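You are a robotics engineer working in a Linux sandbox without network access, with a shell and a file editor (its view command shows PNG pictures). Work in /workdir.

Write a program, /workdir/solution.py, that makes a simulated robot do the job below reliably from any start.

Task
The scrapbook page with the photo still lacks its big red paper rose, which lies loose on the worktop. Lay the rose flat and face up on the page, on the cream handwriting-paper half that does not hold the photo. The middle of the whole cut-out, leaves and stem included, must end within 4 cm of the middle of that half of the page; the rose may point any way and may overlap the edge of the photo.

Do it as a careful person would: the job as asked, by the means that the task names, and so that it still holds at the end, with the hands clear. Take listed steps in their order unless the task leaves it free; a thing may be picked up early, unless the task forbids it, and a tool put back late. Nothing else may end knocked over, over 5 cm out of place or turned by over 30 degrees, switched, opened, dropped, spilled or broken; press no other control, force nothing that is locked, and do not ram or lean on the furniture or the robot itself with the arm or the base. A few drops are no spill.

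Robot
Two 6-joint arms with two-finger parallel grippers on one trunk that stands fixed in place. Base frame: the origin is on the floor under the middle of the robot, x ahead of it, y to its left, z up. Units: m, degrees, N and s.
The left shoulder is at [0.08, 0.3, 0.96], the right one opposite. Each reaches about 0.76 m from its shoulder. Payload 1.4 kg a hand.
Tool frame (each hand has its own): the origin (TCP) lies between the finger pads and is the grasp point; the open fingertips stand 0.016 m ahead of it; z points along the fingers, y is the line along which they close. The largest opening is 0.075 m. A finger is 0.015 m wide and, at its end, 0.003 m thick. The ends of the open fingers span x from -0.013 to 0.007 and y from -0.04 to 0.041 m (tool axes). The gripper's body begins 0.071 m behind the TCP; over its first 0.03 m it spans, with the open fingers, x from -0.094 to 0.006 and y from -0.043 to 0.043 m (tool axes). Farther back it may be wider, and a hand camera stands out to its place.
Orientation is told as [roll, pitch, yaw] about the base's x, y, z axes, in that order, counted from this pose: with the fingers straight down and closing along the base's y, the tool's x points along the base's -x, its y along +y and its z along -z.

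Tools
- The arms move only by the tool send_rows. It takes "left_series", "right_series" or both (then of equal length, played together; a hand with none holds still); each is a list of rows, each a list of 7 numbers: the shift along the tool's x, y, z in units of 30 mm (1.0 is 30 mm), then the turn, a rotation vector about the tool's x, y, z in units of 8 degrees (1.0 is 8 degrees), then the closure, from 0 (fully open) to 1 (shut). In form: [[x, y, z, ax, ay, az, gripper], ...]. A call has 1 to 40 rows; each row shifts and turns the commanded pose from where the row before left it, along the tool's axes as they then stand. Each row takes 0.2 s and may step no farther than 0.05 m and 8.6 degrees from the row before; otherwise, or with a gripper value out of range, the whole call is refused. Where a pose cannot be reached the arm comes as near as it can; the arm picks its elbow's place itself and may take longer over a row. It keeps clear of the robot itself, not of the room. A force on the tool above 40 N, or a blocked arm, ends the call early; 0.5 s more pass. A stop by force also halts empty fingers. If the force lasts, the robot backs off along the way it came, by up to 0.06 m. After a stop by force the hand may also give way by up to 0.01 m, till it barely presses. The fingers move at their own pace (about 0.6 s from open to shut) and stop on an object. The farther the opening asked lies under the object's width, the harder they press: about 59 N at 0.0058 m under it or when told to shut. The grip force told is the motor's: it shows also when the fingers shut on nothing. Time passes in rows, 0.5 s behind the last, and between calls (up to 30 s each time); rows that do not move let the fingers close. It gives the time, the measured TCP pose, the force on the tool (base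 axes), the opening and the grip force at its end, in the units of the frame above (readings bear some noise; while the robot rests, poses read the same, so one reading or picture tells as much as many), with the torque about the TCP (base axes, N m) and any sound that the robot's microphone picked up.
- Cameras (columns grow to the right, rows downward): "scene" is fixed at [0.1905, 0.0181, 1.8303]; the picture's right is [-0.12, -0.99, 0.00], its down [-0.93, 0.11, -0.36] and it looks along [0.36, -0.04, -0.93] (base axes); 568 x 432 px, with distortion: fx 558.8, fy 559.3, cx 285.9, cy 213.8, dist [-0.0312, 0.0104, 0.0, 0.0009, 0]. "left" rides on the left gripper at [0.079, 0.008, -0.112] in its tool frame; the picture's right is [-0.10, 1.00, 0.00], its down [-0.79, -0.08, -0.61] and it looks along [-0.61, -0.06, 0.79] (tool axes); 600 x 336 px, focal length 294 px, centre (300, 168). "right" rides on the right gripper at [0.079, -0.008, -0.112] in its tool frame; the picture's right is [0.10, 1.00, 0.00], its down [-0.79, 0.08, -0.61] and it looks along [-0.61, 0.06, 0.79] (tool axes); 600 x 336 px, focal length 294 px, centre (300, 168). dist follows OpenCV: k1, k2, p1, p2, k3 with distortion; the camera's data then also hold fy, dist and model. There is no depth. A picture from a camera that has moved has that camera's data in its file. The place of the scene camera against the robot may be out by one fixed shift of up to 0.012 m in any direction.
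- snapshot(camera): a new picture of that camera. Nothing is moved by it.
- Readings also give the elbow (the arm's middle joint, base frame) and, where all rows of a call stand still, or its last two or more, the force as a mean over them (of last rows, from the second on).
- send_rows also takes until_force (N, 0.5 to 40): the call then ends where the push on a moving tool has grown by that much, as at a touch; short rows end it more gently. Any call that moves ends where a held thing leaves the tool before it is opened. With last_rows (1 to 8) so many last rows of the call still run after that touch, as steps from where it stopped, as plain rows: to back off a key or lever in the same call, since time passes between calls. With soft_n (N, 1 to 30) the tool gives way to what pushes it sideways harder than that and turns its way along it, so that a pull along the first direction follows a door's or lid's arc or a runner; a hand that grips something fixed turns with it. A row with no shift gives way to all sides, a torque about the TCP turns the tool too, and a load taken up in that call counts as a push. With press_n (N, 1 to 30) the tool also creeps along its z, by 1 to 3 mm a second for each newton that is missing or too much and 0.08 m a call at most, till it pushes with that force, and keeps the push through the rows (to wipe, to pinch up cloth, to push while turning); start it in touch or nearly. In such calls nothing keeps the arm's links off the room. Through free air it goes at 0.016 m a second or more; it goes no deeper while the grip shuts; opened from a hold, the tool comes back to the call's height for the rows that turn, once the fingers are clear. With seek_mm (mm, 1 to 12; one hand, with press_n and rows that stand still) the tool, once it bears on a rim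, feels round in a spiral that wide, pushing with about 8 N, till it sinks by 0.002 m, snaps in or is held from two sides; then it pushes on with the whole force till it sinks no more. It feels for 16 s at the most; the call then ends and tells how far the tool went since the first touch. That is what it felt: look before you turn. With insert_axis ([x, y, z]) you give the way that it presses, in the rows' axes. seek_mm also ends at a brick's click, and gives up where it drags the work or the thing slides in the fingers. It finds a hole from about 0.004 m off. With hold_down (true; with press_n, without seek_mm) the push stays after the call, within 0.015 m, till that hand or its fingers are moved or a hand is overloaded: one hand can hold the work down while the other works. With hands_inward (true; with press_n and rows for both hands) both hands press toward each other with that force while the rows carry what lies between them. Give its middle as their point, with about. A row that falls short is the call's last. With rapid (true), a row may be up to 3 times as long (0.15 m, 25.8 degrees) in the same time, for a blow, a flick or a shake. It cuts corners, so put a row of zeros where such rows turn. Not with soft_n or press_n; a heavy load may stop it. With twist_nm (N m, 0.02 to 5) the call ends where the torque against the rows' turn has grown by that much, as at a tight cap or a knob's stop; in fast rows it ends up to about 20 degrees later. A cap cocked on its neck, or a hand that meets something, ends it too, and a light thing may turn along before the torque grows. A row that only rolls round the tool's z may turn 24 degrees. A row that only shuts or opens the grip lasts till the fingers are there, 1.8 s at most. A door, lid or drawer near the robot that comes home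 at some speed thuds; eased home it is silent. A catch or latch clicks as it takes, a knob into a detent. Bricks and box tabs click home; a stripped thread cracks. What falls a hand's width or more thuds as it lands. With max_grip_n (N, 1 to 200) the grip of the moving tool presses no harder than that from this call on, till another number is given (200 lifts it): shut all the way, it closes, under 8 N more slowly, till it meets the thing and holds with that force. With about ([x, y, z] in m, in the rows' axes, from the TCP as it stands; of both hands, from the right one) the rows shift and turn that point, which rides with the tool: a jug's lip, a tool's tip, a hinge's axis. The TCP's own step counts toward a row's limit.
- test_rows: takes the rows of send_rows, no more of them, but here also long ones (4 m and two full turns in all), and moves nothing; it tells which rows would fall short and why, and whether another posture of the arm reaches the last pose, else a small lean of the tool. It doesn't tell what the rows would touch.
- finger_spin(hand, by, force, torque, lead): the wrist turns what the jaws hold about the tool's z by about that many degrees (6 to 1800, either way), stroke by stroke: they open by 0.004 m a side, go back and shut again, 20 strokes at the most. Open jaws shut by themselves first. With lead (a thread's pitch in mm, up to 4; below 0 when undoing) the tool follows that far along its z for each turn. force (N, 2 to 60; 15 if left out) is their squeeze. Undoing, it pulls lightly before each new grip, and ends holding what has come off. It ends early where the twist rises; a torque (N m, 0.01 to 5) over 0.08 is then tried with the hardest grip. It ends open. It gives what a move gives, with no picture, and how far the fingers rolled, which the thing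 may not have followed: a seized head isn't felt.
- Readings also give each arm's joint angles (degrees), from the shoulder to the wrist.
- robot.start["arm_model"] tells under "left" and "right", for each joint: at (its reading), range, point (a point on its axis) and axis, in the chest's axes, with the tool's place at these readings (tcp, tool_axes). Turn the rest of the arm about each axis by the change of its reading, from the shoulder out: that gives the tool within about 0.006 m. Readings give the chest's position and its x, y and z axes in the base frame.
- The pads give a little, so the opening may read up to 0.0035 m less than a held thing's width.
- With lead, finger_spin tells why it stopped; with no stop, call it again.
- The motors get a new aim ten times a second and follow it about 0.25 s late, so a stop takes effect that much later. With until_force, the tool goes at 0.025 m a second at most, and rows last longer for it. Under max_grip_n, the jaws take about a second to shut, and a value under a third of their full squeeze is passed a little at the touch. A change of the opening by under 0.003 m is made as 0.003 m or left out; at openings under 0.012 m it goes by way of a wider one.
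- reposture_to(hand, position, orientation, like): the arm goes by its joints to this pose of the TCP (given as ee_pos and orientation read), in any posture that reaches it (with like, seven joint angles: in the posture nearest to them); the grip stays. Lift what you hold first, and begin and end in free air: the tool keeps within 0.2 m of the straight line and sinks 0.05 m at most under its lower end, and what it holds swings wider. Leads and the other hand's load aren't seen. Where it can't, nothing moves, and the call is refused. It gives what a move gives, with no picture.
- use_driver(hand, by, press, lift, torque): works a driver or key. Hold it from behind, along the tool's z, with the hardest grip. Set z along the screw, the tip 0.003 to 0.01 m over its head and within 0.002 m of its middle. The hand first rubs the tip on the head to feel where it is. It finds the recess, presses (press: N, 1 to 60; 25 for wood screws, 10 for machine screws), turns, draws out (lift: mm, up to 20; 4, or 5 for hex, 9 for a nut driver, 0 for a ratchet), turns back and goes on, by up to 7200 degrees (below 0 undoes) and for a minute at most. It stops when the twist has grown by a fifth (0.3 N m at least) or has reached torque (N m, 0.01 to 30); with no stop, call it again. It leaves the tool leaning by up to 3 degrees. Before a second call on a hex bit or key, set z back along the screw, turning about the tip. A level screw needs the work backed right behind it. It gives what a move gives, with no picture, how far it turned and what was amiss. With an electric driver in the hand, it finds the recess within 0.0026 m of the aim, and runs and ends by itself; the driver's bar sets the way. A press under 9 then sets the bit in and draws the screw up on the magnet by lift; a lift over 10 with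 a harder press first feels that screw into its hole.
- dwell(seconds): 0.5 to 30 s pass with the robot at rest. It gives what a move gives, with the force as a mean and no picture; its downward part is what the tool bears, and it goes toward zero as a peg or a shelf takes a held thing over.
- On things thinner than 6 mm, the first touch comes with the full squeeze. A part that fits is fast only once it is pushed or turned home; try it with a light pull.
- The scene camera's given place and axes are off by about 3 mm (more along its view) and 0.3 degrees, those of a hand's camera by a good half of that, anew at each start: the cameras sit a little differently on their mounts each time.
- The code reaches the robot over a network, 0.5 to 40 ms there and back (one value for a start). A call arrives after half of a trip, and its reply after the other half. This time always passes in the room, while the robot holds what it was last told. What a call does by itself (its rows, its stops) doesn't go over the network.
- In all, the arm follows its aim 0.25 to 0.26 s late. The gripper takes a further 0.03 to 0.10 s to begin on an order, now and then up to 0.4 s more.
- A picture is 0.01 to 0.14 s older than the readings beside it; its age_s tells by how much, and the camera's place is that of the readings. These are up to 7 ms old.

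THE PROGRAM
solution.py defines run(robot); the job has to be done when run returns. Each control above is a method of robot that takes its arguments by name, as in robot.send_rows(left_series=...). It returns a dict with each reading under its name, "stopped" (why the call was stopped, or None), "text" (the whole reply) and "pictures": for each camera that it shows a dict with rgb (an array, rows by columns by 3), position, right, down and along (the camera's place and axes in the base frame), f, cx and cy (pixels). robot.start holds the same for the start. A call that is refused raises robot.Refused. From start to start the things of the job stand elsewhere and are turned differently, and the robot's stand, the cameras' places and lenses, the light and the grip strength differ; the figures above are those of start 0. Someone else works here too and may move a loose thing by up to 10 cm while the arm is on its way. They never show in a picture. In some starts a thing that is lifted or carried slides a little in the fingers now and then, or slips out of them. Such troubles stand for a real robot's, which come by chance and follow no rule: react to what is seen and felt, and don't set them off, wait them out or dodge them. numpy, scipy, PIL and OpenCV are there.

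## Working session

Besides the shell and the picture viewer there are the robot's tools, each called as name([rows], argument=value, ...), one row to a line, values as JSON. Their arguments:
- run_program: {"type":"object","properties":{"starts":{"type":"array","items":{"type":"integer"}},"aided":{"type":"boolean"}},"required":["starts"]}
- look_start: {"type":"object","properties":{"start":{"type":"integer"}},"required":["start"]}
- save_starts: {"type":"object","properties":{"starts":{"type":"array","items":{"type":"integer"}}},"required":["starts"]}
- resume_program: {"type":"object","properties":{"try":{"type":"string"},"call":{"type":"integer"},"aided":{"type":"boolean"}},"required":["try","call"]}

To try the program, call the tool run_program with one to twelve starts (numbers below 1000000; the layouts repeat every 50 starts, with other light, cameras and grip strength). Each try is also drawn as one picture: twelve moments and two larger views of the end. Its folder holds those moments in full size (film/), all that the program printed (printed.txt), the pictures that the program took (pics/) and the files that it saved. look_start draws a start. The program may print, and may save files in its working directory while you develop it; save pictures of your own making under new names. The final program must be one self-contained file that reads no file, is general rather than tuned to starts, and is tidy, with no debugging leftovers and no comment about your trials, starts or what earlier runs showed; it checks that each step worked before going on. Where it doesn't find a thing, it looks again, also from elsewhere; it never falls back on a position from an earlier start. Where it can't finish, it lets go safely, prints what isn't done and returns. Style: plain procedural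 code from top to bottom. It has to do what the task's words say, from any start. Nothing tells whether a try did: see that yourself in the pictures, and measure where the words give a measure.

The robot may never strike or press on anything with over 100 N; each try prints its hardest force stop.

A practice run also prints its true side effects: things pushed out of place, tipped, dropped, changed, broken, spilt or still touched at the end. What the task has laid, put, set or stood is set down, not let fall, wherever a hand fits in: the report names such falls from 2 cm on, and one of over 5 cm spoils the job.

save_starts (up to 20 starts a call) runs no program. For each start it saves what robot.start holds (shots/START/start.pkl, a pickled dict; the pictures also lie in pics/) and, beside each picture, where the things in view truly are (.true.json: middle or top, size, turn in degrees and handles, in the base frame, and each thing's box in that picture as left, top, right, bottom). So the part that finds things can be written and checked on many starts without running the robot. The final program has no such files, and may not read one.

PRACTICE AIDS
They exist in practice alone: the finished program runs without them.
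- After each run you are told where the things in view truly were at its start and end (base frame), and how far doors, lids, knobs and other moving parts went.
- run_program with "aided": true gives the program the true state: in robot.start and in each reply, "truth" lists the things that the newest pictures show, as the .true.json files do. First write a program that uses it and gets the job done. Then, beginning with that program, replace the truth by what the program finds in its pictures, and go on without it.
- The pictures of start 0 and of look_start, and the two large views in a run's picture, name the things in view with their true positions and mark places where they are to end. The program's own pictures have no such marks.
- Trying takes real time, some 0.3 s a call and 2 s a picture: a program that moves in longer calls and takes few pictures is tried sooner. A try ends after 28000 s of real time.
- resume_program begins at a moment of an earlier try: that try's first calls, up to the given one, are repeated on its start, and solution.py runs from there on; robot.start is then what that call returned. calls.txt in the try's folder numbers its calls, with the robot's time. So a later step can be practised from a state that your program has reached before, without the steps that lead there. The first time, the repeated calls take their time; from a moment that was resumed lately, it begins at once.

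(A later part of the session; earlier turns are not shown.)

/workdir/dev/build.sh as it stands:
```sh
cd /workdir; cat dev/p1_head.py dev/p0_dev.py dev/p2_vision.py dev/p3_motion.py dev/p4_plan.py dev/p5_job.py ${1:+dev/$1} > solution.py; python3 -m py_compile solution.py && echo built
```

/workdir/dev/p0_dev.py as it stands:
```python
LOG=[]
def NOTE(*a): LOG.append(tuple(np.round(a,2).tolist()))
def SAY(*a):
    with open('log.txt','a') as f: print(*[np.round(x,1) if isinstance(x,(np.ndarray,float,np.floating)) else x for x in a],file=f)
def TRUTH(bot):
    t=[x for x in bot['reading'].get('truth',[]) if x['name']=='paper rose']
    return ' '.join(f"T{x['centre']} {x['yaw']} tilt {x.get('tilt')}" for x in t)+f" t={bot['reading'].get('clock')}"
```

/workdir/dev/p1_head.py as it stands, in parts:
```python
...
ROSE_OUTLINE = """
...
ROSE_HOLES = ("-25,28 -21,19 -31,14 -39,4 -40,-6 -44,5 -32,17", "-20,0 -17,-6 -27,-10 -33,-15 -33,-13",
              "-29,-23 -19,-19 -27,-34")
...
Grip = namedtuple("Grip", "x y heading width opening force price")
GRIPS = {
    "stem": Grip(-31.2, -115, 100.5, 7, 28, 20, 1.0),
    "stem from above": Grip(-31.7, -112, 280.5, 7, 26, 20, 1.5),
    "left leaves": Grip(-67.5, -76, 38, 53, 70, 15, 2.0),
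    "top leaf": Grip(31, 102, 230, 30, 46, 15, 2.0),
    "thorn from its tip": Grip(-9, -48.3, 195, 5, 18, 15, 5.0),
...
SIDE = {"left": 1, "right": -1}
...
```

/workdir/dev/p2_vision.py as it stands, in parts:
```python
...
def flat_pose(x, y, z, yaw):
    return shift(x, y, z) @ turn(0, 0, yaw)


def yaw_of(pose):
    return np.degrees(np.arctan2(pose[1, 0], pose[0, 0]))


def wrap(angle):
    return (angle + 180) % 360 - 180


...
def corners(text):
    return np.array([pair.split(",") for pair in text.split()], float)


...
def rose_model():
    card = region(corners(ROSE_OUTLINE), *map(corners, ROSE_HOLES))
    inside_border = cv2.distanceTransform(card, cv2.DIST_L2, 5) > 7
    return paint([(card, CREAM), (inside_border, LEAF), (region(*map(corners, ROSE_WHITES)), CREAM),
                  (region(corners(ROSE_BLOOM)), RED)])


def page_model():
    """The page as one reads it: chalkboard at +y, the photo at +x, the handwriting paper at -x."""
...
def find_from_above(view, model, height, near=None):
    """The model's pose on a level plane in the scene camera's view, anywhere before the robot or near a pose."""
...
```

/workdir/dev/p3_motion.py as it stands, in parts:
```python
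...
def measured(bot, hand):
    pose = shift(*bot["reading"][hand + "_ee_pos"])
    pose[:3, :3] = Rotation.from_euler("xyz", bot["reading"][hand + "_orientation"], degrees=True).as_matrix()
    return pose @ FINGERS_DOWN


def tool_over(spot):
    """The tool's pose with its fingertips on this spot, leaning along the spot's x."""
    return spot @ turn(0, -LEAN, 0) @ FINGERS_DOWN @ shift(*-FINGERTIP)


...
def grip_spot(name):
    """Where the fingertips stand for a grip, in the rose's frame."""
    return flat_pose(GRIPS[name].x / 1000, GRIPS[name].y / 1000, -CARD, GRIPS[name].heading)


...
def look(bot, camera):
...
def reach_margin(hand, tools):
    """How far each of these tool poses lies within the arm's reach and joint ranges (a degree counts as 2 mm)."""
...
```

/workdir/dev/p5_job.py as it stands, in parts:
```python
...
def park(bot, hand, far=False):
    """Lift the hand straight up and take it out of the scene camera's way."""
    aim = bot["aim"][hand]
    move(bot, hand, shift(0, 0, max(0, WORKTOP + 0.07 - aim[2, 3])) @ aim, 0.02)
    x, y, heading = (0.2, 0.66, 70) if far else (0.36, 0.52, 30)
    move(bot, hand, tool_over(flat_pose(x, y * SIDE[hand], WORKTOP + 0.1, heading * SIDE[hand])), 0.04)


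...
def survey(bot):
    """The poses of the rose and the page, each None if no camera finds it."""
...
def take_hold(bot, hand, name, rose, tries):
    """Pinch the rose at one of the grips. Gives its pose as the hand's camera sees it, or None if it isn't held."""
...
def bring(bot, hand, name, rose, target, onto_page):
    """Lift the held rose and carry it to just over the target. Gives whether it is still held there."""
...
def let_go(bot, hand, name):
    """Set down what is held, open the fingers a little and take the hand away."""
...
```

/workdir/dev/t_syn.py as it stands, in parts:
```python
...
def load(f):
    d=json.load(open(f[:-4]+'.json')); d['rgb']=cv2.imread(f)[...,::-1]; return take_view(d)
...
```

run_program(starts=[22,31], aided=true)

```text
start 22: the program ran to its end; ended at 108 s after 105 calls; force stops 0; side effects: none; picture: runs/021_start22/film.png
truly, at the start (base frame, m): paper rose middle [0.58, -0.26, 0.903], turned 52.0 degrees; scrapbook page middle [0.57, 0.1, 0.9], turned -90.0 degrees; park photo middle [0.522, 0.058, 0.901], turned -90.0 degrees; foam square middle [0.683, 0.369, 0.901], turned -90.0 degrees; foam square middle [0.683, 0.381, 0.901], turned -90.0 degrees; foam square middle [0.683, 0.393, 0.901], turned -90.0 degrees; foam square middle [0.695, 0.331, 0.901], turned -90.0 degrees; foam square middle [0.683, 0.406, 0.901], turned -90.0 degrees; foam square middle [0.695, 0.344, 0.901], turned -90.0 degrees; top middle drawer unit drawer middle [0.627, 0.1, 0.779], slid to 0.0 (shut 0.0, open 0.475); foam square middle [0.695, 0.356, 0.901], turned -90.0 degrees; foam square middle [0.695, 0.369, 0.901], turned -90.0 degrees; top right drawer unit drawer middle [0.627, -0.5, 0.779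], slid to 0.0 (shut 0.0, open 0.475); foam square middle [0.695, 0.381, 0.901], turned -90.0 degrees; foam square middle [0.695, 0.393, 0.901], turned -90.0 degrees; foam square middle [0.708, 0.307, 0.901], turned -90.0 degrees
truly, at the end (base frame, m): paper rose middle [0.535, -0.184, 0.903], turned 52.0 degrees; scrapbook page middle [0.57, 0.1, 0.9], turned -90.0 degrees; foam square middle [0.683, 0.406, 0.901], turned -90.0 degrees; foam square middle [0.683, 0.393, 0.901], turned -90.0 degrees; foam square middle [0.683, 0.381, 0.901], turned -90.0 degrees; top right drawer unit drawer middle [0.627, -0.5, 0.779], slid to 0.0 (shut 0.0, open 0.475); foam square middle [0.695, 0.406, 0.901], turned -90.0 degrees; foam square middle [0.683, 0.369, 0.901], turned -90.0 degrees; foam square middle [0.695, 0.393, 0.901], turned -90.0 degrees; foam square middle [0.695, 0.381, 0.901], turned -90.0 degrees; foam square middle [0.708, 0.406, 0.901], turned -90.0 degrees; foam square middle [0.695, 0.369, 0.901], turned -90.0 degrees; foam square middle [0.708, 0.393, 0.901], turned -90.0 degrees; foam square middle [0.695, 0.356, 0.901], turned -90.0 degrees; foam square middle [0.708, 0.381, 0.901], turned -90.0 degrees; foam square middle [0.695, 0.344, 0.901], turned -90.0 degrees
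truly, parts that move: top middle drawer unit drawer slides from 0 (shut) to 475 (open) mm: 0 at the start, 0 to 0 on the way, 0 at the end; top right drawer unit drawer slides from 0 (shut) to 475 (open) mm: 0 at the start, 0 to 0 on the way, 0 at the end

start 31: the program ran to its end; ended at 98 s after 105 calls; force stops 0; side effects: none; picture: runs/021_start31/film.png
truly, at the start (base frame, m): paper rose middle [0.634, -0.413, 0.903], turned 24.0 degrees; scrapbook page middle [0.62, 0.0, 0.9], turned -90.0 degrees; foam square middle [0.733, 0.293, 0.901], turned -90.0 degrees; foam square middle [0.733, 0.281, 0.901], turned -90.0 degrees; foam square middle [0.733, 0.269, 0.901], turned -90.0 degrees; foam square middle [0.745, 0.269, 0.901], turned -90.0 degrees; foam square middle [0.745, 0.256, 0.901], turned -90.0 degrees; foam square middle [0.745, 0.244, 0.901], turned -90.0 degrees; foam square middle [0.745, 0.231, 0.901], turned -90.0 degrees; foam square middle [0.758, 0.256, 0.901], turned -90.0 degrees; foam square middle [0.758, 0.244, 0.901], turned -90.0 degrees; foam square middle [0.758, 0.231, 0.901], turned -90.0 degrees; foam square middle [0.758, 0.219, 0.901], turned -90.0 degrees; foam square middle [0.758, 0.207, 0.901], turned -90.0 degrees; foam square liner middle [0.77, 0.25, 0.9], turned -90.0 degrees; foam square middle [0.77, 0.231, 0.901], turned -90.0 degrees
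truly, at the end (base frame, m): paper rose middle [0.634, -0.413, 0.903], turned 24.0 degrees; scrapbook page middle [0.62, 0.0, 0.9], turned -90.0 degrees; top right drawer unit drawer middle [0.677, -0.6, 0.779], slid to 0.0 (shut 0.0, open 0.475); top left drawer unit drawer middle [0.677, 0.6, 0.779], slid to 0.0 (shut 0.0, open 0.475); foam square middle [0.733, 0.293, 0.901], turned -90.0 degrees
truly, parts that move: top left drawer unit drawer slides from 0 (shut) to 475 (open) mm: 0 at the start, 0 to 0 on the way, 0 at the end; top right drawer unit drawer slides from 0 (shut) to 475 (open) mm: 0 at the start, 0 to 0 on the way, 0 at the end; top middle drawer unit drawer slides from 0 (shut) to 475 (open) mm: 0 at the start, 0 to 0 on the way, 0 at the end; second right drawer unit drawer slides from 0 (shut) to 475 (open) mm: 0 at the start, 0 to 0 on the way, 0 at the end
```

```bash
cd /workdir; cut -c1-210 runs/021_start22/log.txt; echo; cut -c1-210 runs/021_start31/log.txt
```

```text
survey scene [ 573.1 -268.    52.1] [562.8  90.2 -90. ] [(0.8, 1.0), (0.67, 1.0)] T[0.58, -0.26, 0.903] 52.0 tilt 0 t=7.9
DO drag 10 40 (-60, 0) 0 margin 125.5 T[0.58, -0.26, 0.903] 52.0 tilt 0 t=7.9
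   high chg 12.6 tip [-42.1  -6.7  67.7] tilt [-2.1  2.2] [(0.69, 0.91)] T[0.58, -0.26, 0.903] 52.0 tilt 0 t=13.0
   low chg 89.7 tip [ 27.7 -83.6  14.9] tilt [-2.2  2.5] [(0.08, 0.93), (0.57, 0.8), (0.19, 0.83), (0.16, 0.73), (0.21, 0.92)] T[0.535, -0.184, 0.903] 52.0 tilt 0 t=15.1
   high chg 4.7 tip [-26.5   5.   58.7] tilt [-2.3  2.1] [(0.67, 0.87)] T[0.535, -0.184, 0.903] 52.0 tilt 0 t=18.4
   low chg 2.0 tip [-1.2  0.4 22.5] tilt [-2.1  1.9] [(0.63, 0.93)] T[0.535, -0.184, 0.903] 52.0 tilt 0 t=20.3
   land [0.2, -0.1, 21.6, 5.6] .. [0.6, -0.1, 2.9, 7.9] [0.4, -0.5, -0.0, 7.5] [1.7, -0.2, -0.3, 9.7] [3.1, 0.1, -0.5, 12.0] [-1.0, 0.0, 4.0]
   dragged True [1.  0.1 0.3] [-7.2, -2.6, 1.2] T[0.535, -0.184, 0.903] 52.0 tilt 0 t=28.9
   dragged True [14.2 -0.9  0.6] [7.2, 1.2, 0.7] T[0.535, -0.184, 0.903] 52.0 tilt 0 t=30.4
   dragged True [15.  -0.4 -0.1] [5.5, 0.9, 1.5] T[0.535, -0.184, 0.903] 52.0 tilt 0 t=32.0
   dragged True [14.6  0.1 -0.1] [4.2, 0.5, 0.9] T[0.535, -0.184, 0.903] 52.0 tilt 0 t=33.5
   want [ 480.  -188.2] 53.3
   after T[0.535, -0.184, 0.903] 52.0 tilt 0 t=37.7
DO drag 20 40 (-40, 0) 0 margin 113.7 T[0.535, -0.184, 0.903] 52.0 tilt 0 t=37.7
   high chg 12.1 tip [-46.6  -4.1  64.6] tilt [-2.2  2. ] [(0.69, 0.91)] T[0.535, -0.184, 0.903] 52.0 tilt 0 t=41.6
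   low chg 3.2 tip [-6.1 -0.4 13.2] tilt [-2.   1.7] [(0.59, 0.86), (0.59, 0.86), (0.5, 0.88), (0.21, 0.82), (0.21, 0.73)] T[0.535, -0.184, 0.903] 52.0 tilt 0 t=43.7
   land [-3.8, 0.2, 15.2, -0.8] .. [1.9, 0.3, 5.9, 5.9] [-0.7, 0.1, 1.0, 3.5] [0.4, -0.1, 0.7, 5.7] [1.5, 0.2, 0.2, 7.7] [-0.4, 0.0, 1.8]
   dragged True [ 7.6 -0.8 -0.7] [1.9, 0.7, 5.6] T[0.535, -0.184, 0.903] 52.0 tilt 0 t=52.4
   dragged True [20.2 -3.6 -1.2] [8.4, 2.0, 3.9] T[0.535, -0.184, 0.903] 52.0 tilt 0 t=54.0
   dragged True [20.6 -2.9 -1.1] [5.3, 1.6, 2.1] T[0.535, -0.184, 0.903] 52.0 tilt 0 t=55.5
   dragged True [20.8 -2.6 -1.2] [4.8, 1.5, 3.1] T[0.535, -0.184, 0.903] 52.0 tilt 0 t=57.1
   want [ 498.5 -185.3] 53.5
   after T[0.535, -0.184, 0.903] 52.0 tilt 0 t=61.0
DO drag 15 40 (0, 0) 50 margin 122.1 T[0.535, -0.184, 0.903] 52.0 tilt 0 t=61.0
   high chg 10.1 tip [-39.4  -8.2  65.5] tilt [-2.4  2.2] [(0.72, 0.93)] T[0.535, -0.184, 0.903] 52.0 tilt 0 t=64.9
   low chg 3.0 tip [-6.7 -2.2 11.9] tilt [-2.3  2.2] [(0.67, 0.95)] T[0.535, -0.184, 0.903] 52.0 tilt 0 t=66.9
   land [-2.5, -0.1, 16.4, 0.4] .. [0.1, -0.3, 2.4, 4.9] [0.2, -0.2, 1.6, 6.6] [0.8, 0.3, -0.2, 7.3] [2.4, 0.6, 0.0, 10.0] [0.0, 0.1, 3.0]
   dragged True [ 2.   1.1 -0.5] [-0.7, -0.8, 3.5] T[0.535, -0.184, 0.903] 52.0 tilt 0 t=74.5
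   dragged True [ 7.4  1.4 -1.7] [4.6, 2.1, 4.5] T[0.535, -0.184, 0.903] 52.0 tilt 0 t=76.1
   dragged True [ 8.9 -0.6 -1.8] [-0.4, 0.9, 1.3] T[0.535, -0.184, 0.903] 52.0 tilt 0 t=77.7
   dragged True [ 8.9 -1.7 -1.4] [-4.7, -0.9, 1.0] T[0.535, -0.184, 0.903] 52.0 tilt 0 t=79.2
   want [ 562.4 -158.7] 103.4
   after T[0.535, -0.184, 0.903] 52.0 tilt 0 t=83.9
DO drag 15 10 (20, -30) 0 margin 113.7 T[0.535, -0.184, 0.903] 52.0 tilt 0 t=83.9
   high chg 12.2 tip [-42.8  -2.5  65.3] tilt [-2.3  2. ] [(0.69, 0.88)] T[0.535, -0.184, 0.903] 52.0 tilt 0 t=87.9
   low chg 3.5 tip [-8.1 -0.4 12.8] tilt [-2.1  1.8] [(0.59, 0.86), (0.59, 0.86), (0.22, 0.93), (0.19, 0.82), (0.17, 0.94)] T[0.535, -0.184, 0.903] 52.0 tilt 0 t=89.9
   land [-3.8, 0.3, 16.5, 0.5] .. [0.9, -0.6, 2.9, 3.9] [1.2, -0.1, 1.4, 4.9] [1.8, 0.2, 0.3, 6.3] [2.8, -0.1, 0.5, 9.0] [-0.1, 0.3, 2.4]
   dragged True [ 4.9  1.  -0.4] [2.5, 2.3, 4.1] T[0.535, -0.184, 0.903] 52.0 tilt 0 t=99.0
   dragged True [ 3.6  7.7 -0.9] [-3.3, 0.0, 2.6] T[0.535, -0.184, 0.903] 52.0 tilt 0 t=100.6
   dragged True [ 4.7  8.6 -0.7] [-5.5, 0.3, 1.7] T[0.535, -0.184, 0.903] 52.0 tilt 0 t=102.2
   dragged True [ 4.8  8.9 -0.9] [-5.3, -0.2, 2.5] T[0.535, -0.184, 0.903] 52.0 tilt 0 t=103.7
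   want [ 559.9 -215. ] 53.5
   after T[0.535, -0.184, 0.903] 52.0 tilt 0 t=107.6

survey scene [ 640.8 -406.3   24.2] [627.1   3.7 -90.1] [(0.7, 1.0), (0.66, 1.0)] T[0.634, -0.413, 0.903] 24.0 tilt 0 t=8.0
DO drag 10 40 (-60, 0) 0 margin 46.0 T[0.634, -0.413, 0.903] 24.0 tilt 0 t=8.0
   high chg 10.0 tip [-25.8   7.2  58.5] tilt [-0.1 -2.4] [(0.68, 0.78)] T[0.634, -0.413, 0.903] 24.0 tilt 0 t=12.8
   low chg 3.6 tip [ 2.   4.4 23.6] tilt [-0.1 -2.4] [(0.6, 0.77)] T[0.634, -0.413, 0.903] 24.0 tilt 0 t=14.7
   land [1.7, 2.4, 22.5, 6.5] .. [0.4, -0.4, 1.8, 6.8] [1.8, -0.5, 1.6, 9.1] [3.1, -0.4, 1.7, 11.7] [4.9, -0.6, 1.4, 13.9] [-1.8, 0.7, 1.7]
   dragged True [ 1.7  0.6 -0.3] [-7.4, 1.6, -0.3] T[0.634, -0.413, 0.903] 24.0 tilt 0 t=23.5
   dragged True [14.1  1.8  1.2] [10.9, -0.9, 2.7] T[0.634, -0.413, 0.903] 24.0 tilt 0 t=25.1
   dragged True [14.   2.   0.4] [6.8, -0.3, 1.5] T[0.634, -0.413, 0.903] 24.0 tilt 0 t=26.7
   dragged True [13.5  1.9  0.1] [7.4, -0.1, 1.4] T[0.634, -0.413, 0.903] 24.0 tilt 0 t=28.3
   want [ 581.3 -418.3] 24.5
   after T[0.634, -0.413, 0.903] 24.0 tilt 0 t=31.4
DO drag 20 40 (-40, 0) 0 margin 46.0 T[0.634, -0.413, 0.903] 24.0 tilt 0 t=31.4
   high chg 9.6 tip [-27.2   4.9  61.2] tilt [-0.2 -2.3] [(0.68, 0.77)] T[0.634, -0.413, 0.903] 24.0 tilt 0 t=34.8
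   low chg 4.2 tip [ 1.1  5.5 24.8] tilt [-0.3 -2.5] [(0.61, 0.77)] T[0.634, -0.413, 0.903] 24.0 tilt 0 t=36.7
   land [0.1, 2.6, 22.7, 6.7] .. [0.7, -0.2, 6.9, 10.9] [-0.6, -1.6, 2.3, 8.8] [0.3, -1.3, 1.6, 10.6] [1.3, -1.5, 0.8, 12.3] [1.6, 1.0, 2.8]
   dragged True [ 3.   0.3 -0.3] [-4.4, 1.1, 1.5] T[0.634, -0.413, 0.903] 24.0 tilt 0 t=44.7
   dragged True [17.8  1.   0.3] [6.6, -1.1, 3.9] T[0.634, -0.413, 0.903] 24.0 tilt 0 t=46.3
   dragged True [21.7  1.8  0.4] [7.1, 0.1, 2.2] T[0.634, -0.413, 0.903] 24.0 tilt 0 t=47.9
   dragged True [21.4  1.7  0.5] [5.6, 0.2, 2.7] T[0.634, -0.413, 0.903] 24.0 tilt 0 t=49.5
   want [ 597.8 -419. ] 24.4
   after T[0.634, -0.413, 0.903] 24.0 tilt 0 t=53.1
DO drag 15 40 (0, 0) 50 margin 33.4 T[0.634, -0.413, 0.903] 24.0 tilt 0 t=53.1
   high chg 9.5 tip [-29.9   6.9  60.9] tilt [-0.  -2.2] [(0.73, 0.91)] T[0.634, -0.413, 0.903] 24.0 tilt 0 t=56.6
   low chg 4.6 tip [-1.   5.6 25.8] tilt [ 0.  -2.2] [(0.68, 0.96)] T[0.634, -0.413, 0.903] 24.0 tilt 0 t=58.4
   land [-0.2, 2.3, 21.0, 5.0] .. [3.3, 0.6, 2.5, 10.0] [4.2, 1.1, 2.7, 12.7] [4.6, 0.8, 2.4, 14.9] [5.4, 1.4, 2.4, 17.4] [2.2, 1.2, 4.0]
   dragged True [ 2.   1.  -0.3] [-12.1, 0.0, -1.0] T[0.634, -0.413, 0.903] 24.0 tilt 0 t=67.8
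   dragged True [6.2 1.6 0.5] [5.0, 0.6, 2.6] T[0.634, -0.413, 0.903] 24.0 tilt 0 t=69.5
   dragged True [ 5.6 -0.6  0.4] [-5.8, 1.6, 1.5] T[0.634, -0.413, 0.903] 24.0 tilt 0 t=71.0
   dragged True [ 7.2 -1.8  0.5] [-7.5, 2.6, -1.2] T[0.634, -0.413, 0.903] 24.0 tilt 0 t=72.6
   want [ 676.5 -404.6] 74.5
   after T[0.634, -0.413, 0.903] 24.0 tilt 0 t=76.2
DO drag 15 10 (20, -30) 0 margin 46.0 T[0.634, -0.413, 0.903] 24.0 tilt 0 t=76.2
   high chg 9.4 tip [-27.1   4.8  59.1] tilt [-0.2 -2.3] [(0.69, 0.79)] T[0.634, -0.413, 0.903] 24.0 tilt 0 t=79.5
   low chg 4.0 tip [ 1.   5.1 23.6] tilt [-0.2 -2.4] [(0.61, 0.78)] T[0.634, -0.413, 0.903] 24.0 tilt 0 t=81.3
   land [-0.0, 1.8, 21.7, 5.7] .. [-0.2, -0.4, 4.7, 11.2] [0.8, -0.4, 1.7, 10.7] [2.2, -0.5, 1.1, 12.6] [2.7, -0.5, 1.1, 15.1] [-0.4, 0.6, 2.2]
   dragged True [ 0.1  0.2 -0.4] [-8.0, 1.0, 0.7] T[0.634, -0.413, 0.903] 24.0 tilt 0 t=90.0
   dragged True [ 1.9  4.  -0. ] [-7.0, 3.0, 0.1] T[0.634, -0.413, 0.903] 24.0 tilt 0 t=91.6
   dragged True [3.  4.2 0.3] [-6.8, 1.8, -0.3] T[0.634, -0.413, 0.903] 24.0 tilt 0 t=93.2
   dragged True [2.7 4.7 0.8] [-7.9, 1.7, 0.0] T[0.634, -0.413, 0.903] 24.0 tilt 0 t=94.8
   want [ 658.9 -447.7] 24.4
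   after T[0.634, -0.413, 0.903] 24.0 tilt 0 t=98.3
```

```bash
cd /workdir; export OMP_NUM_THREADS=1; grep -h "survey scene" runs/0{1,2}*/log.txt | grep -o 'T\[[^]]*\] [-0-9.]*' | head -0
python3 - <<'E'
import glob,re,json
import numpy as np
# worker moves seen so far
for f in sorted(glob.glob('runs/*/log.txt')):
    L=open(f).read().split('\n'); prev=None
    for l in L:
        m=re.search(r'T\[([-0-9.]+), ([-0-9.]+), ([-0-9.]+)\] ([-0-9.]+).* t=([0-9.]+)',l)
        if m:
            cur=tuple(map(float,m.groups()))
            if prev and abs(cur[3]-prev[3])<0.5 and np.hypot(cur[0]-prev[0],cur[1]-prev[1])>0.025 and ('high' in l or 'low' in l or 'not seen' in l): print(f,prev[:2],cur[:2],cur[3],'t',prev[4],cur[4],round(np.hypot(cur[0]-prev[0],cur[1]-prev[1]),3))
            prev=cur
for s in range(40):
    t=json.load(open(f'/workdir/shots/{s}/pics/000_scene.true.json'))['things']
    r=[x for x in t if x['name']=='paper rose'][0]; p=[x for x in t if x['name']=='scrapbook page'][0]
    print(s,r['centre'][:2],r['yaw'],p['centre'][:2],np.round(np.subtract(r['centre'][:2],p['centre'][:2]),3))
E
```

```text
runs/015_start22/log.txt (0.58, -0.26) (0.549, -0.188) 52.0 t 12.7 15.5 0.078
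runs/016_start2/log.txt (0.539, -0.241) (0.603, -0.233) -16.0 t 12.5 14.6 0.064
runs/019_start22/log.txt (0.537, -0.283) (0.563, -0.34) 134.0 t 68.8 70.8 0.063
runs/020_start10/log.txt (0.577, -0.32) (0.55, -0.401) 167.0 t 7.6 13.1 0.085
runs/020_start22/log.txt (0.58, -0.26) (0.621, -0.225) 52.0 t 12.6 15.1 0.054
runs/020_start28/log.txt (0.534, -0.209) (0.566, -0.299) -162.0 t 77.8 80.0 0.096
runs/021_start22/log.txt (0.58, -0.26) (0.535, -0.184) 52.0 t 13.0 15.1 0.088
0 [0.621, -0.231] -83.0 [0.57, 0.1] [ 0.051 -0.331]
1 [0.566, -0.35] 95.0 [0.57, 0.05] [-0.004 -0.4  ]
2 [0.539, -0.241] -16.0 [0.57, 0.1] [-0.031 -0.341]
3 [0.5, -0.385] 81.0 [0.57, 0.05] [-0.07  -0.435]
4 [0.503, -0.264] 117.0 [0.52, 0.05] [-0.017 -0.314]
5 [0.564, -0.319] 33.0 [0.57, 0.05] [-0.006 -0.369]
6 [0.553, -0.363] 109.0 [0.57, 0.05] [-0.017 -0.413]
7 [0.471, -0.377] -110.0 [0.52, 0.0] [-0.049 -0.377]
8 [0.559, -0.33] -84.0 [0.57, 0.05] [-0.011 -0.38 ]
9 [0.52, -0.291] 140.0 [0.52, 0.05] [ 0.    -0.341]
10 [0.577, -0.32] 167.0 [0.62, 0.05] [-0.043 -0.37 ]
11 [0.517, -0.339] 178.0 [0.52, 0.0] [-0.003 -0.339]
12 [0.532, -0.296] -50.0 [0.52, 0.05] [ 0.012 -0.346]
13 [0.53, -0.187] 109.0 [0.57, 0.1] [-0.04  -0.287]
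14 [0.646, -0.218] -107.0 [0.62, 0.1] [ 0.026 -0.318]
15 [0.639, -0.254] -89.0 [0.62, 0.0] [ 0.019 -0.254]
16 [0.504, -0.274] 34.0 [0.52, 0.05] [-0.016 -0.324]
17 [0.536, -0.411] 171.0 [0.57, 0.0] [-0.034 -0.411]
18 [0.59, -0.318] 83.0 [0.62, 0.05] [-0.03  -0.368]
19 [0.593, -0.26] -25.0 [0.62, 0.1] [-0.027 -0.36 ]
20 [0.6, -0.356] -116.0 [0.57, 0.0] [ 0.03  -0.356]
21 [0.528, -0.372] -95.0 [0.57, 0.05] [-0.042 -0.422]
22 [0.58, -0.26] 52.0 [0.57, 0.1] [ 0.01 -0.36]
23 [0.515, -0.294] 130.0 [0.57, 0.05] [-0.055 -0.344]
24 [0.527, -0.261] 76.0 [0.57, 0.1] [-0.043 -0.361]
25 [0.526, -0.213] -153.0 [0.47, 0.15] [ 0.056 -0.363]
26 [0.558, -0.329] 168.0 [0.62, 0.05] [-0.062 -0.379]
27 [0.522, -0.312] -105.0 [0.57, 0.05] [-0.048 -0.362]
28 [0.586, -0.258] 131.0 [0.62, 0.1] [-0.034 -0.358]
29 [0.624, -0.369] -37.0 [0.62, 0.05] [ 0.004 -0.419]
30 [0.588, -0.304] 108.0 [0.62, 0.05] [-0.032 -0.354]
31 [0.634, -0.413] 24.0 [0.62, 0.0] [ 0.014 -0.413]
32 [0.615, -0.282] 63.0 [0.57, 0.05] [ 0.045 -0.332]
33 [0.514, -0.351] -9.0 [0.57, 0.05] [-0.056 -0.401]
34 [0.53, -0.32] 146.0 [0.57, 0.05] [-0.04 -0.37]
35 [0.522, -0.287] 89.0 [0.57, 0.0] [-0.048 -0.287]
36 [0.465, -0.23] 38.0 [0.52, 0.1] [-0.055 -0.33 ]
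37 [0.618, -0.366] 37.0 [0.62, 0.05] [-0.002 -0.416]
38 [0.62, -0.298] -114.0 [0.57, 0.05] [ 0.05  -0.348]
39 [0.525, -0.302] -141.0 [0.57, 0.05] [-0.045 -0.352]
```

```bash
cd /workdir; export OMP_NUM_THREADS=1; cat > dev/t_grips.py <<'E'
exec(''.join(open(f'dev/{p}.py').read() for p in ('p1_head','p0_dev','p2_vision','p3_motion')))
from scipy.ndimage import maximum_filter1d
K=2; N=320*K
polys=[corners(ROSE_OUTLINE)]+[corners(h) for h in ROSE_HOLES]
res=[]
for h in range(0,180,4):
    c,s=np.cos(np.radians(h)),np.sin(np.radians(h)); R=np.array([[c,s],[-s,c]])
    m=np.zeros((N,N),np.uint8); cv2.fillPoly(m,[np.int32((p@R.T*K+N/2)*16) for p in polys],1,shift=4)   # m[v,u]
    foot=maximum_filter1d(m,8*K+1,axis=1); wide=maximum_filter1d(m,13*K+1,axis=1)
    for u in range(20,N-20,2*K):
        col=wide[:,u]
        if not col.any(): continue
        d=np.diff(col.astype(int)); st=np.nonzero(d==1)[0]+1; en=np.nonzero(d==-1)[0]+1
        for i in range(len(st)):
            ga=(st[i]-(en[i-1] if i else 0))/K
            if ga<9: continue
            for j in range(i,len(st)):
                gb=((st[j+1] if j+1<len(st) else N)-en[j])/K
                if gb<9 or (en[j]-st[i])/K>63: continue
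                ext=[]
                for du in (-3,0,3):
                    k=np.nonzero(foot[st[i]-4:en[j]+4,u+du*K])[0]
                    if len(k)==0: break
                    ext.append((k[0]+st[i]-4,k[-1]+st[i]-4))
                if len(ext)<3: continue
                e=np.array(ext)/K
                sa,sb=np.abs(np.diff(e[:,0])).max()/3,np.abs(np.diff(e[:,1])).max()/3
                v=e[1].mean()-N/2/K; p=np.array([u/K-N/2/K,v])@R
                if max(sa,sb)<=0.5: res.append((h,*p.round(0),e[1,1]-e[1,0],round(sa,2),round(sb,2),min(ga,40),min(gb,40)))
res.sort(key=lambda r:(max(r[4],r[5]),r[4]+r[5]))
out=[]
for r in res:
    if all(abs(wrap(2*(r[0]-o[0])))>24 or np.hypot(r[1]-o[1],r[2]-o[2])>9 for o in out): out.append(r)
for r in sorted(out): print(*[float(x) for x in r])
E
python3 dev/t_grips.py
```

```text
0.0 78.0 48.0 37.5 0.5 0.0 40.0 40.0
8.0 59.0 52.0 57.0 0.33 0.17 40.0 17.5
12.0 -89.0 -64.0 14.5 0.17 0.5 10.5 40.0
16.0 -8.0 -46.0 5.5 0.17 0.17 40.0 10.5
24.0 -79.0 -84.0 57.5 0.0 0.33 40.0 40.0
24.0 63.0 55.0 55.5 0.0 0.17 40.0 12.5
24.0 83.0 59.0 18.0 0.33 0.33 40.0 40.0
28.0 -34.0 -60.0 60.0 0.0 0.17 40.0 9.5
36.0 -70.0 -77.0 54.5 0.0 0.0 22.5 40.0
36.0 35.0 105.0 33.0 0.33 0.0 12.0 40.0
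40.0 -35.0 -48.0 38.0 0.5 0.17 40.0 9.0
52.0 -75.0 -84.0 52.5 0.17 0.17 15.0 40.0
52.0 31.0 103.0 31.0 0.0 0.0 14.0 40.0
56.0 37.0 110.0 30.0 0.33 0.17 40.0 40.0
60.0 -67.0 -93.0 31.0 0.33 0.17 13.5 40.0
68.0 27.0 93.0 29.5 0.33 0.17 9.0 40.0
68.0 31.0 102.0 32.0 0.0 0.0 40.0 40.0
72.0 -53.0 -88.0 53.0 0.33 0.0 40.0 11.5
72.0 -46.0 -23.0 62.0 0.0 0.0 17.5 40.0
76.0 -30.0 -127.0 9.5 0.0 0.5 40.0 40.0
80.0 -32.0 -112.0 11.5 0.33 0.33 40.0 22.5
84.0 32.0 107.0 33.5 0.0 0.17 40.0 40.0
88.0 -54.0 -96.0 49.5 0.17 0.33 40.0 40.0
88.0 -50.0 -86.0 60.0 0.0 0.0 40.0 40.0
88.0 -46.0 -34.0 58.0 0.5 0.5 17.5 40.0
88.0 30.0 95.0 33.5 0.33 0.0 40.0 40.0
92.0 -29.0 -127.0 8.0 0.0 0.17 40.0 40.0
96.0 -32.0 -108.0 9.0 0.0 0.0 40.0 25.0
100.0 -34.0 -99.0 9.5 0.17 0.17 40.0 10.5
100.0 -31.0 -117.0 8.0 0.0 0.0 40.0 40.0
100.0 31.0 111.0 33.0 0.17 0.5 40.0 40.0
104.0 -51.0 -83.0 58.0 0.0 0.0 40.0 40.0
104.0 -48.0 -92.0 57.0 0.0 0.17 40.0 40.0
104.0 31.0 100.0 38.0 0.0 0.33 40.0 40.0
108.0 -48.0 -104.0 41.5 0.33 0.33 40.0 40.0
108.0 -28.0 -127.0 7.5 0.17 0.0 40.0 40.0
112.0 -32.0 -108.0 9.5 0.33 0.17 40.0 40.0
116.0 -30.0 -117.0 10.5 0.33 0.33 40.0 40.0
120.0 -29.0 -93.0 23.5 0.33 0.5 40.0 22.0
120.0 29.0 104.0 40.5 0.0 0.5 40.0 24.5
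128.0 -44.0 -93.0 55.0 0.0 0.0 40.0 40.0
128.0 -28.0 -126.0 9.5 0.5 0.0 40.0 40.0
140.0 -60.0 25.0 50.0 0.17 0.0 37.0 40.0
160.0 -67.0 26.0 43.0 0.33 0.0 40.0 15.0
164.0 -13.0 -66.0 45.5 0.17 0.33 12.5 13.0
176.0 -75.0 24.0 35.5 0.5 0.17 40.0 11.0
```

```bash
cd /workdir; export OMP_NUM_THREADS=1; cat > dev/t_foot2.py <<'E'
import sys
exec(''.join(open(f'dev/{p}.py').read() for p in ('p1_head','p0_dev','p2_vision','p3_motion')))
K=5
def P(p): return np.int32(np.c_[(p[:,0]+115)*K,(140-p[:,1])*K])
img=np.full((280*K,230*K,3),255,np.uint8)
cv2.fillPoly(img,[P(corners(ROSE_OUTLINE))]+[P(corners(h)) for h in ROSE_HOLES],(190,190,190))
cols=[(255,0,0),(0,140,0),(0,0,255),(200,0,200),(0,150,200),(200,120,0),(0,0,0)]
for (x,y,h,w,op),c in zip(eval(sys.argv[1]),cols):
    h=np.radians(h); R=np.array([[np.cos(h),-np.sin(h)],[np.sin(h),np.cos(h)]])
    for o,th in ((op,2),(w,1)):
      for s in (-1,1):
        f=np.array([[-3.4,s*o/2],[4.8,s*o/2],[4.8,s*(o/2+3)],[-3.4,s*(o/2+3)]])@R.T+[x,y]
        cv2.polylines(img,[P(f)],True,c,th)
    cv2.arrowedLine(img,*map(tuple,P(np.array([[-10,0],[6,0]])@R.T+[x,y]).tolist()),c,1)
cv2.imwrite('dev/v.png',img)
E
python3 dev/t_foot2.py "[(-61,26,320,50,68),(59,52,190,57,72),(-67.5,-76,218,53,70),(31,102,250,32,48),(-50,-86,284,58,74)]"
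```

```text
(no output)
```

View /workdir/dev/v.png

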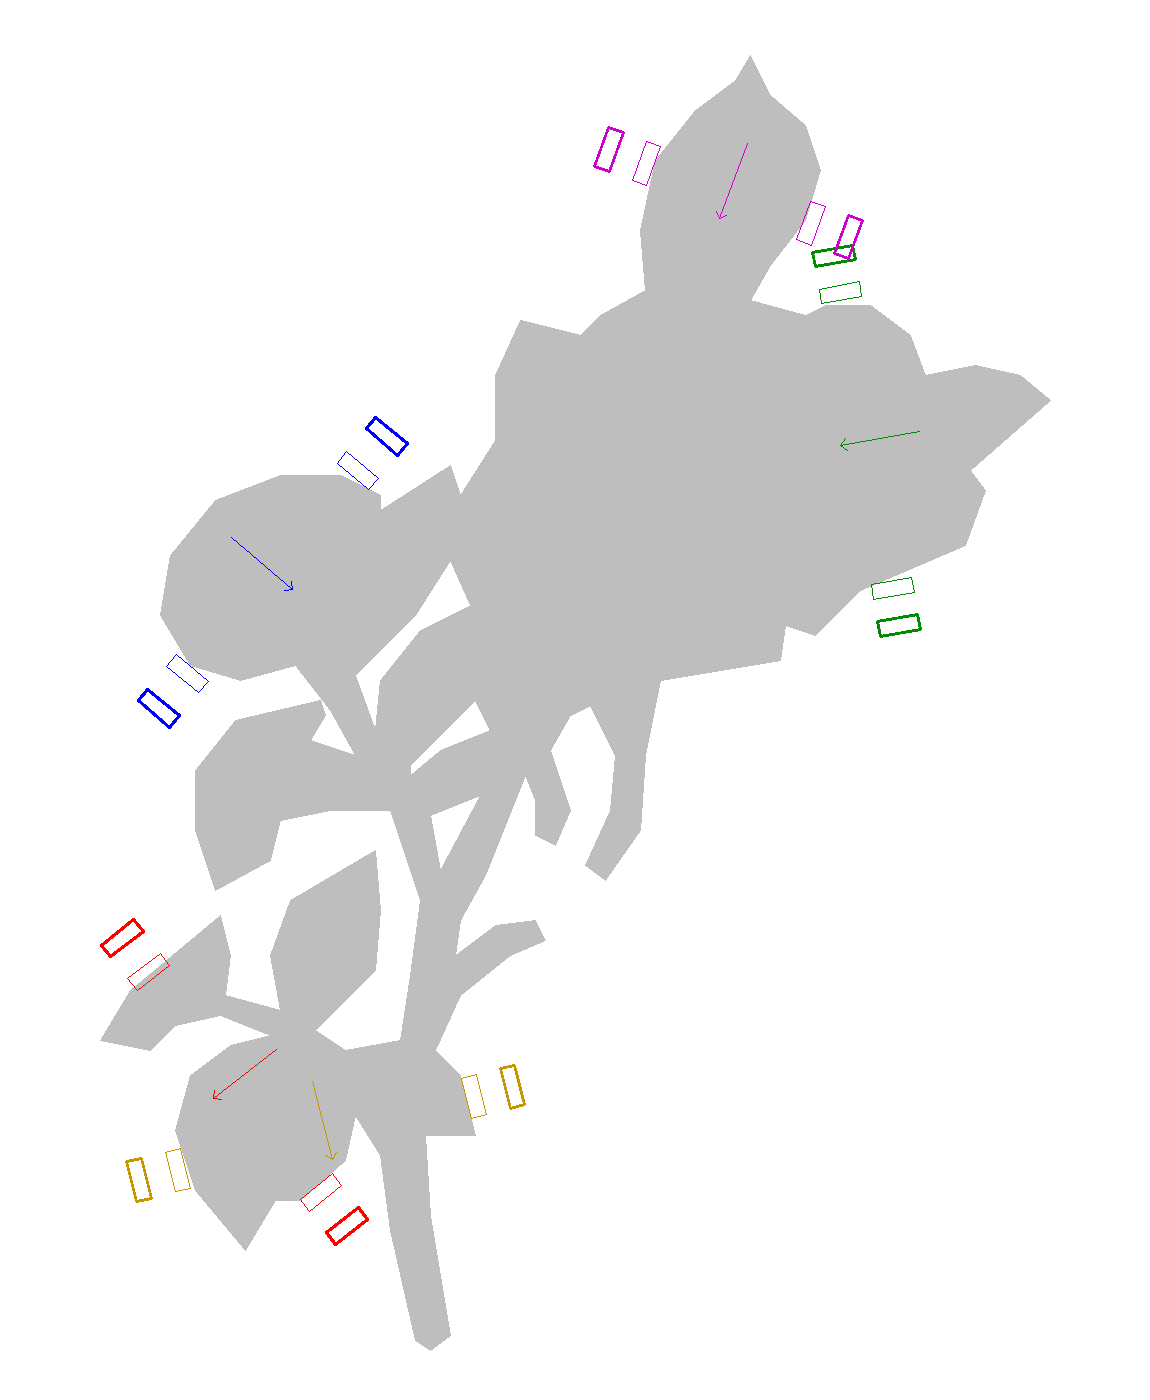

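```bash
cd /workdir; cat > dev/ex9.py <<'E'
GRIPS.update({'RL':Grip(-60.5,25.5,320,50,68,15,1),'RL20':Grip(-60.5,25.5,320,50,68,22,1),'RL8':Grip(-60.5,25.5,320,50,68,8,1),
 'SL':Grip(62.5,53,198,55,70,15,1),'SL20':Grip(62.5,53,198,55,70,22,1),'SL8':Grip(62.5,53,198,55,70,8,1)})
PLAN={40:[('RL',85),('RL',0),('RL20',80),('RL20',0),('RL8',80),('RL8',10)],
      170:[('SL',125),('SL',205),('SL20',125),('SL20',205),('SL8',125),('SL8',200)]}
def run(robot):
    bot = {"robot": robot, "reading": robot.start, "closure": dict.fromkeys(SIDE, 0.0),
           "rose": rose_model(), "page": page_model(), "aided":True}
    bot["aim"] = {hand: measured(bot, hand) for hand in SIDE}
    hand='right'; park(bot,hand); park(bot,'left')
    rose,page=survey(bot)
    for name,yaw in PLAN[min(PLAN,key=lambda k:abs(wrap(k-yaw_of(rose))))]:
        m=reach_margin(hand,tool_over(rose@grip_spot(name)))*1000
        SAY('DO',name,yaw_of(rose@grip_spot(name)),'margin',m)
        if m<-30: continue
        target=page@flat_pose(0.37,-0.02,0.003,0); target=flat_pose(*target[:3,3],yaw)
        r=take_hold(bot,hand,name,rose,0)
        ok=r is not None and bring(bot,hand,name,r,target,False)
        SAY('RESULT',name,r is not None,ok,bot['reading']['right_width']*1000)
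        let_go(bot,hand,name)
        rose=find_from_above(look(bot,'scene'),bot['rose'],0.904); SAY('   after',TRUTH(bot),'target',target[:2,3]*1000,yaw_of(target))
E
sh dev/build.sh ex9.py; cat dev/show.sh
```

```text
built
for d in runs/$1*; do echo "=== $d"; grep -E "${2:-DO|land|closed|RESULT|after|!!!|not seen|brought|FAILED|DONE}" $d/log.txt | sed -E 's/land \[[^]]*\] \.\. \[[^]]*\] \[[^]]*\] \[[^]]*\]/land/; s/ +/ /g; s/ t=[0-9.]*//; s/the commanded pose.*//; s/\[ /[/g' | cut -c1-${3:-140}; done
```

run_program(starts=[32,31,11,26], aided=true)

```text
start 32: the program ran to its end; ended at 151 s after 123 calls; force stops 0; side effects: none; picture: runs/022_start32/film.png
truly, at the start (base frame, m): paper rose middle [0.615, -0.282, 0.903], turned 63.0 degrees; scrapbook page middle [0.57, 0.05, 0.9], turned -90.0 degrees; park photo middle [0.522, 0.008, 0.901], turned -90.0 degrees; foam square middle [0.683, 0.319, 0.901], turned -90.0 degrees; foam square middle [0.683, 0.331, 0.901], turned -90.0 degrees; foam square middle [0.683, 0.343, 0.901], turned -90.0 degrees; foam square middle [0.683, 0.356, 0.901], turned -90.0 degrees; foam square middle [0.695, 0.294, 0.901], turned -90.0 degrees; foam square middle [0.695, 0.306, 0.901], turned -90.0 degrees; foam square middle [0.695, 0.281, 0.901], turned -90.0 degrees; foam square middle [0.695, 0.319, 0.901], turned -90.0 degrees; foam square middle [0.695, 0.331, 0.901], turned -90.0 degrees; foam square middle [0.695, 0.343, 0.901], turned -90.0 degrees; foam square middle [0.695, 0.356, 0.901], turned -90.0 degrees; foam square middle [0.708, 0.294, 0.901], turned -90.0 degrees; foam square middle [0.708, 0.306, 0.901], turned -90.0 degrees
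truly, at the end (base frame, m): paper rose middle [0.68, -0.278, 0.903], turned 61.0 degrees; scrapbook page middle [0.57, 0.05, 0.9], turned -90.0 degrees; top right drawer unit drawer middle [0.627, -0.55, 0.779], slid to 0.0 (shut 0.0, open 0.475); foam square middle [0.683, 0.356, 0.901], turned -90.0 degrees; top left drawer unit drawer middle [0.627, 0.65, 0.779], slid to 0.0 (shut 0.0, open 0.475); foam square middle [0.683, 0.343, 0.901], turned -90.0 degrees; foam square middle [0.695, 0.356, 0.901], turned -90.0 degrees; foam square middle [0.683, 0.331, 0.901], turned -90.0 degrees; foam square middle [0.695, 0.343, 0.901], turned -90.0 degrees; foam square middle [0.683, 0.319, 0.901], turned -90.0 degrees; foam square middle [0.695, 0.331, 0.901], turned -90.0 degrees; foam square middle [0.708, 0.356, 0.901], turned -90.0 degrees; foam square middle [0.708, 0.343, 0.901], turned -90.0 degrees; foam square middle [0.695, 0.319, 0.901], turned -90.0 degrees; foam square middle [0.708, 0.331, 0.901], turned -90.0 degrees; foam square middle [0.72, 0.356, 0.901], turned -90.0 degrees
truly, parts that move: top right drawer unit drawer slides from 0 (shut) to 475 (open) mm: 0 at the start, 0 to 0 on the way, 0 at the end; top left drawer unit drawer slides from 0 (shut) to 475 (open) mm: 0 at the start, 0 to 0 on the way, 0 at the end; second right drawer unit drawer slides from 0 (shut) to 475 (open) mm: 0 at the start, 0 to 0 on the way, 0 at the end; top middle drawer unit drawer slides from 0 (shut) to 475 (open) mm: 0 at the start, 0 to 0 on the way, 0 at the end
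A move ended early: stopped in row 1 (right hand): the held thing left the tool; the commanded pose is now the measured one

start 31: the program ran to its end; ended at 150 s after 116 calls; force stops 0; side effects: none; picture: runs/022_start31/film.png
truly, at the start (base frame, m): paper rose middle [0.634, -0.413, 0.903], turned 24.0 degrees; scrapbook page middle [0.62, 0.0, 0.9], turned -90.0 degrees; foam square middle [0.733, 0.293, 0.901], turned -90.0 degrees; foam square middle [0.733, 0.281, 0.901], turned -90.0 degrees; foam square middle [0.733, 0.269, 0.901], turned -90.0 degrees; foam square middle [0.745, 0.269, 0.901], turned -90.0 degrees; foam square middle [0.745, 0.256, 0.901], turned -90.0 degrees; foam square middle [0.745, 0.244, 0.901], turned -90.0 degrees; foam square middle [0.745, 0.231, 0.901], turned -90.0 degrees; foam square middle [0.758, 0.256, 0.901], turned -90.0 degrees; foam square middle [0.758, 0.244, 0.901], turned -90.0 degrees; foam square middle [0.758, 0.231, 0.901], turned -90.0 degrees; foam square middle [0.758, 0.219, 0.901], turned -90.0 degrees; foam square middle [0.758, 0.207, 0.901], turned -90.0 degrees; foam square liner middle [0.77, 0.25, 0.9], turned -90.0 degrees; foam square middle [0.77, 0.231, 0.901], turned -90.0 degrees
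truly, at the end (base frame, m): paper rose middle [0.634, -0.413, 0.903], turned 24.0 degrees; scrapbook page middle [0.62, 0.0, 0.9], turned -90.0 degrees; top right drawer unit drawer middle [0.677, -0.6, 0.779], slid to 0.0 (shut 0.0, open 0.475); top left drawer unit drawer middle [0.677, 0.6, 0.779], slid to 0.0 (shut 0.0, open 0.475); foam square middle [0.733, 0.293, 0.901], turned -90.0 degrees
truly, parts that move: top left drawer unit drawer slides from 0 (shut) to 475 (open) mm: 0 at the start, 0 to 0 on the way, 0 at the end; top right drawer unit drawer slides from 0 (shut) to 475 (open) mm: 0 at the start, 0 to 0 on the way, 0 at the end; second right drawer unit drawer slides from 0 (shut) to 475 (open) mm: 0 at the start, 0 to 0 on the way, 0 at the end; top middle drawer unit drawer slides from 0 (shut) to 475 (open) mm: 0 at the start, 0 to 0 on the way, 0 at the end

start 11: the program ran to its end; ended at 135 s after 112 calls; force stops 0; side effects: none; picture: runs/022_start11/film.png
truly, at the start (base frame, m): paper rose middle [0.517, -0.339, 0.903], turned 178.0 degrees; scrapbook page middle [0.52, 0.0, 0.9], turned -90.0 degrees; top right drawer unit drawer middle [0.577, -0.6, 0.779], slid to 0.0 (shut 0.0, open 0.475); foam square middle [0.633, 0.281, 0.901], turned -90.0 degrees; foam square middle [0.633, 0.269, 0.901], turned -90.0 degrees; foam square middle [0.645, 0.269, 0.901], turned -90.0 degrees; foam square middle [0.645, 0.256, 0.901], turned -90.0 degrees; foam square middle [0.645, 0.244, 0.901], turned -90.0 degrees; foam square middle [0.645, 0.231, 0.901], turned -90.0 degrees; foam square middle [0.658, 0.256, 0.901], turned -90.0 degrees; foam square middle [0.658, 0.244, 0.901], turned -90.0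 degrees; foam square middle [0.658, 0.231, 0.901], turned -90.0 degrees; foam square middle [0.658, 0.219, 0.901], turned -90.0 degrees; foam square middle [0.658, 0.207, 0.901], turned -90.0 degrees; foam square middle [0.67, 0.256, 0.901], turned -90.0 degrees; foam square liner middle [0.67, 0.25, 0.9], turned -90.0 degrees
truly, at the end (base frame, m): paper rose middle [0.53, -0.337, 0.903], turned 178.0 degrees; scrapbook page middle [0.52, 0.0, 0.9], turned -90.0 degrees; top right drawer unit drawer middle [0.577, -0.6, 0.779], slid to 0.0 (shut 0.0, open 0.475); top left drawer unit drawer middle [0.577, 0.6, 0.779], slid to 0.0 (shut 0.0, open 0.475); foam square middle [0.633, 0.281, 0.901], turned -90.0 degrees; foam square middle [0.633, 0.269, 0.901], turned -90.0 degrees; foam square middle [0.645, 0.269, 0.901], turned -90.0 degrees; foam square middle [0.645, 0.256, 0.901], turned -90.0 degrees; foam square middle [0.645, 0.244, 0.901], turned -90.0 degrees; foam square middle [0.658, 0.256, 0.901], turned -90.0 degrees; foam square middle [0.645, 0.231, 0.901], turned -90.0 degrees; foam square middle [0.658, 0.244, 0.901], turned -90.0 degrees; foam square middle [0.67, 0.256, 0.901], turned -90.0 degrees; foam square liner middle [0.67, 0.25, 0.9], turned -90.0 degrees; foam square middle [0.658, 0.231, 0.901], turned -90.0 degrees; foam square middle [0.67, 0.244, 0.901], turned -90.0 degrees
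truly, parts that move: top right drawer unit drawer slides from 0 (shut) to 475 (open) mm: 0 at the start, 0 to 0 on the way, 0 at the end; top left drawer unit drawer slides from 0 (shut) to 475 (open) mm: 0 at the start, 0 to 0 on the way, 0 at the end; second right drawer unit drawer slides from 0 (shut) to 475 (open) mm: 0 at the start, 0 to 0 on the way, 0 at the end; top middle drawer unit drawer slides from 0 (shut) to 475 (open) mm: 0 at the start, 0 to 0 on the way, 0 at the end
A move ended early: stopped in row 3 (right hand): the held thing left the tool; the commanded pose is now the measured one
A move ended early: stopped in row 3 (right hand): the held thing left the tool; the commanded pose is now the measured one
A move ended early: stopped in row 3 (right hand): the held thing left the tool; the commanded pose is now the measured one
A move ended early: stopped in row 4 (right hand): the held thing left the tool; the commanded pose is now the measured one
A move ended early: stopped in row 3 (right hand): the held thing left the tool; the commanded pose is now the measured one

start 26: the program ran to its end; ended at 136 s after 116 calls; force stops 0; side effects: none; picture: runs/022_start26/film.png
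truly, at the start (base frame, m): paper rose middle [0.558, -0.329, 0.903], turned 168.0 degrees; scrapbook page middle [0.62, 0.05, 0.9], turned -90.0 degrees; park photo middle [0.572, 0.008, 0.901], turned -90.0 degrees; foam square liner middle [0.77, 0.3, 0.9], turned -90.0 degrees; top middle drawer unit drawer middle [0.677, 0.05, 0.779], slid to 0.0 (shut 0.0, open 0.475); top right drawer unit drawer middle [0.677, -0.55, 0.779], slid to 0.0 (shut 0.0, open 0.475)
truly, at the end (base frame, m): paper rose middle [0.576, -0.321, 0.903], turned 172.0 degrees; scrapbook page middle [0.62, 0.05, 0.9], turned -90.0 degrees; top right drawer unit drawer middle [0.677, -0.55, 0.779], slid to 0.0 (shut 0.0, open 0.475); top left drawer unit drawer middle [0.677, 0.65, 0.779], slid to 0.0 (shut 0.0, open 0.475)
truly, parts that move: top middle drawer unit drawer slides from 0 (shut) to 475 (open) mm: 0 at the start, 0 to 0 on the way, 0 at the end; top right drawer unit drawer slides from 0 (shut) to 475 (open) mm: 0 at the start, 0 to 0 on the way, 0 at the end; top left drawer unit drawer slides from 0 (shut) to 475 (open) mm: 0 at the start, 0 to 0 on the way, 0 at the end; second right drawer unit drawer slides from 0 (shut) to 475 (open) mm: 0 at the start, 0 to 0 on the way, 0 at the end
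A move ended early: stopped in row 4 (right hand): the held thing left the tool; the commanded pose is now the measured one
A move ended early: stopped in row 3 (right hand): the held thing left the tool; the commanded pose is now the measured one
A move ended early: stopped in row 3 (right hand): the held thing left the tool; the commanded pose is now the measured one
A move ended early: stopped in row 4 (right hand): the held thing left the tool; the commanded pose is now the measured one
A move ended early: stopped in row 4 (right hand): the held thing left the tool; the commanded pose is now the measured one
```

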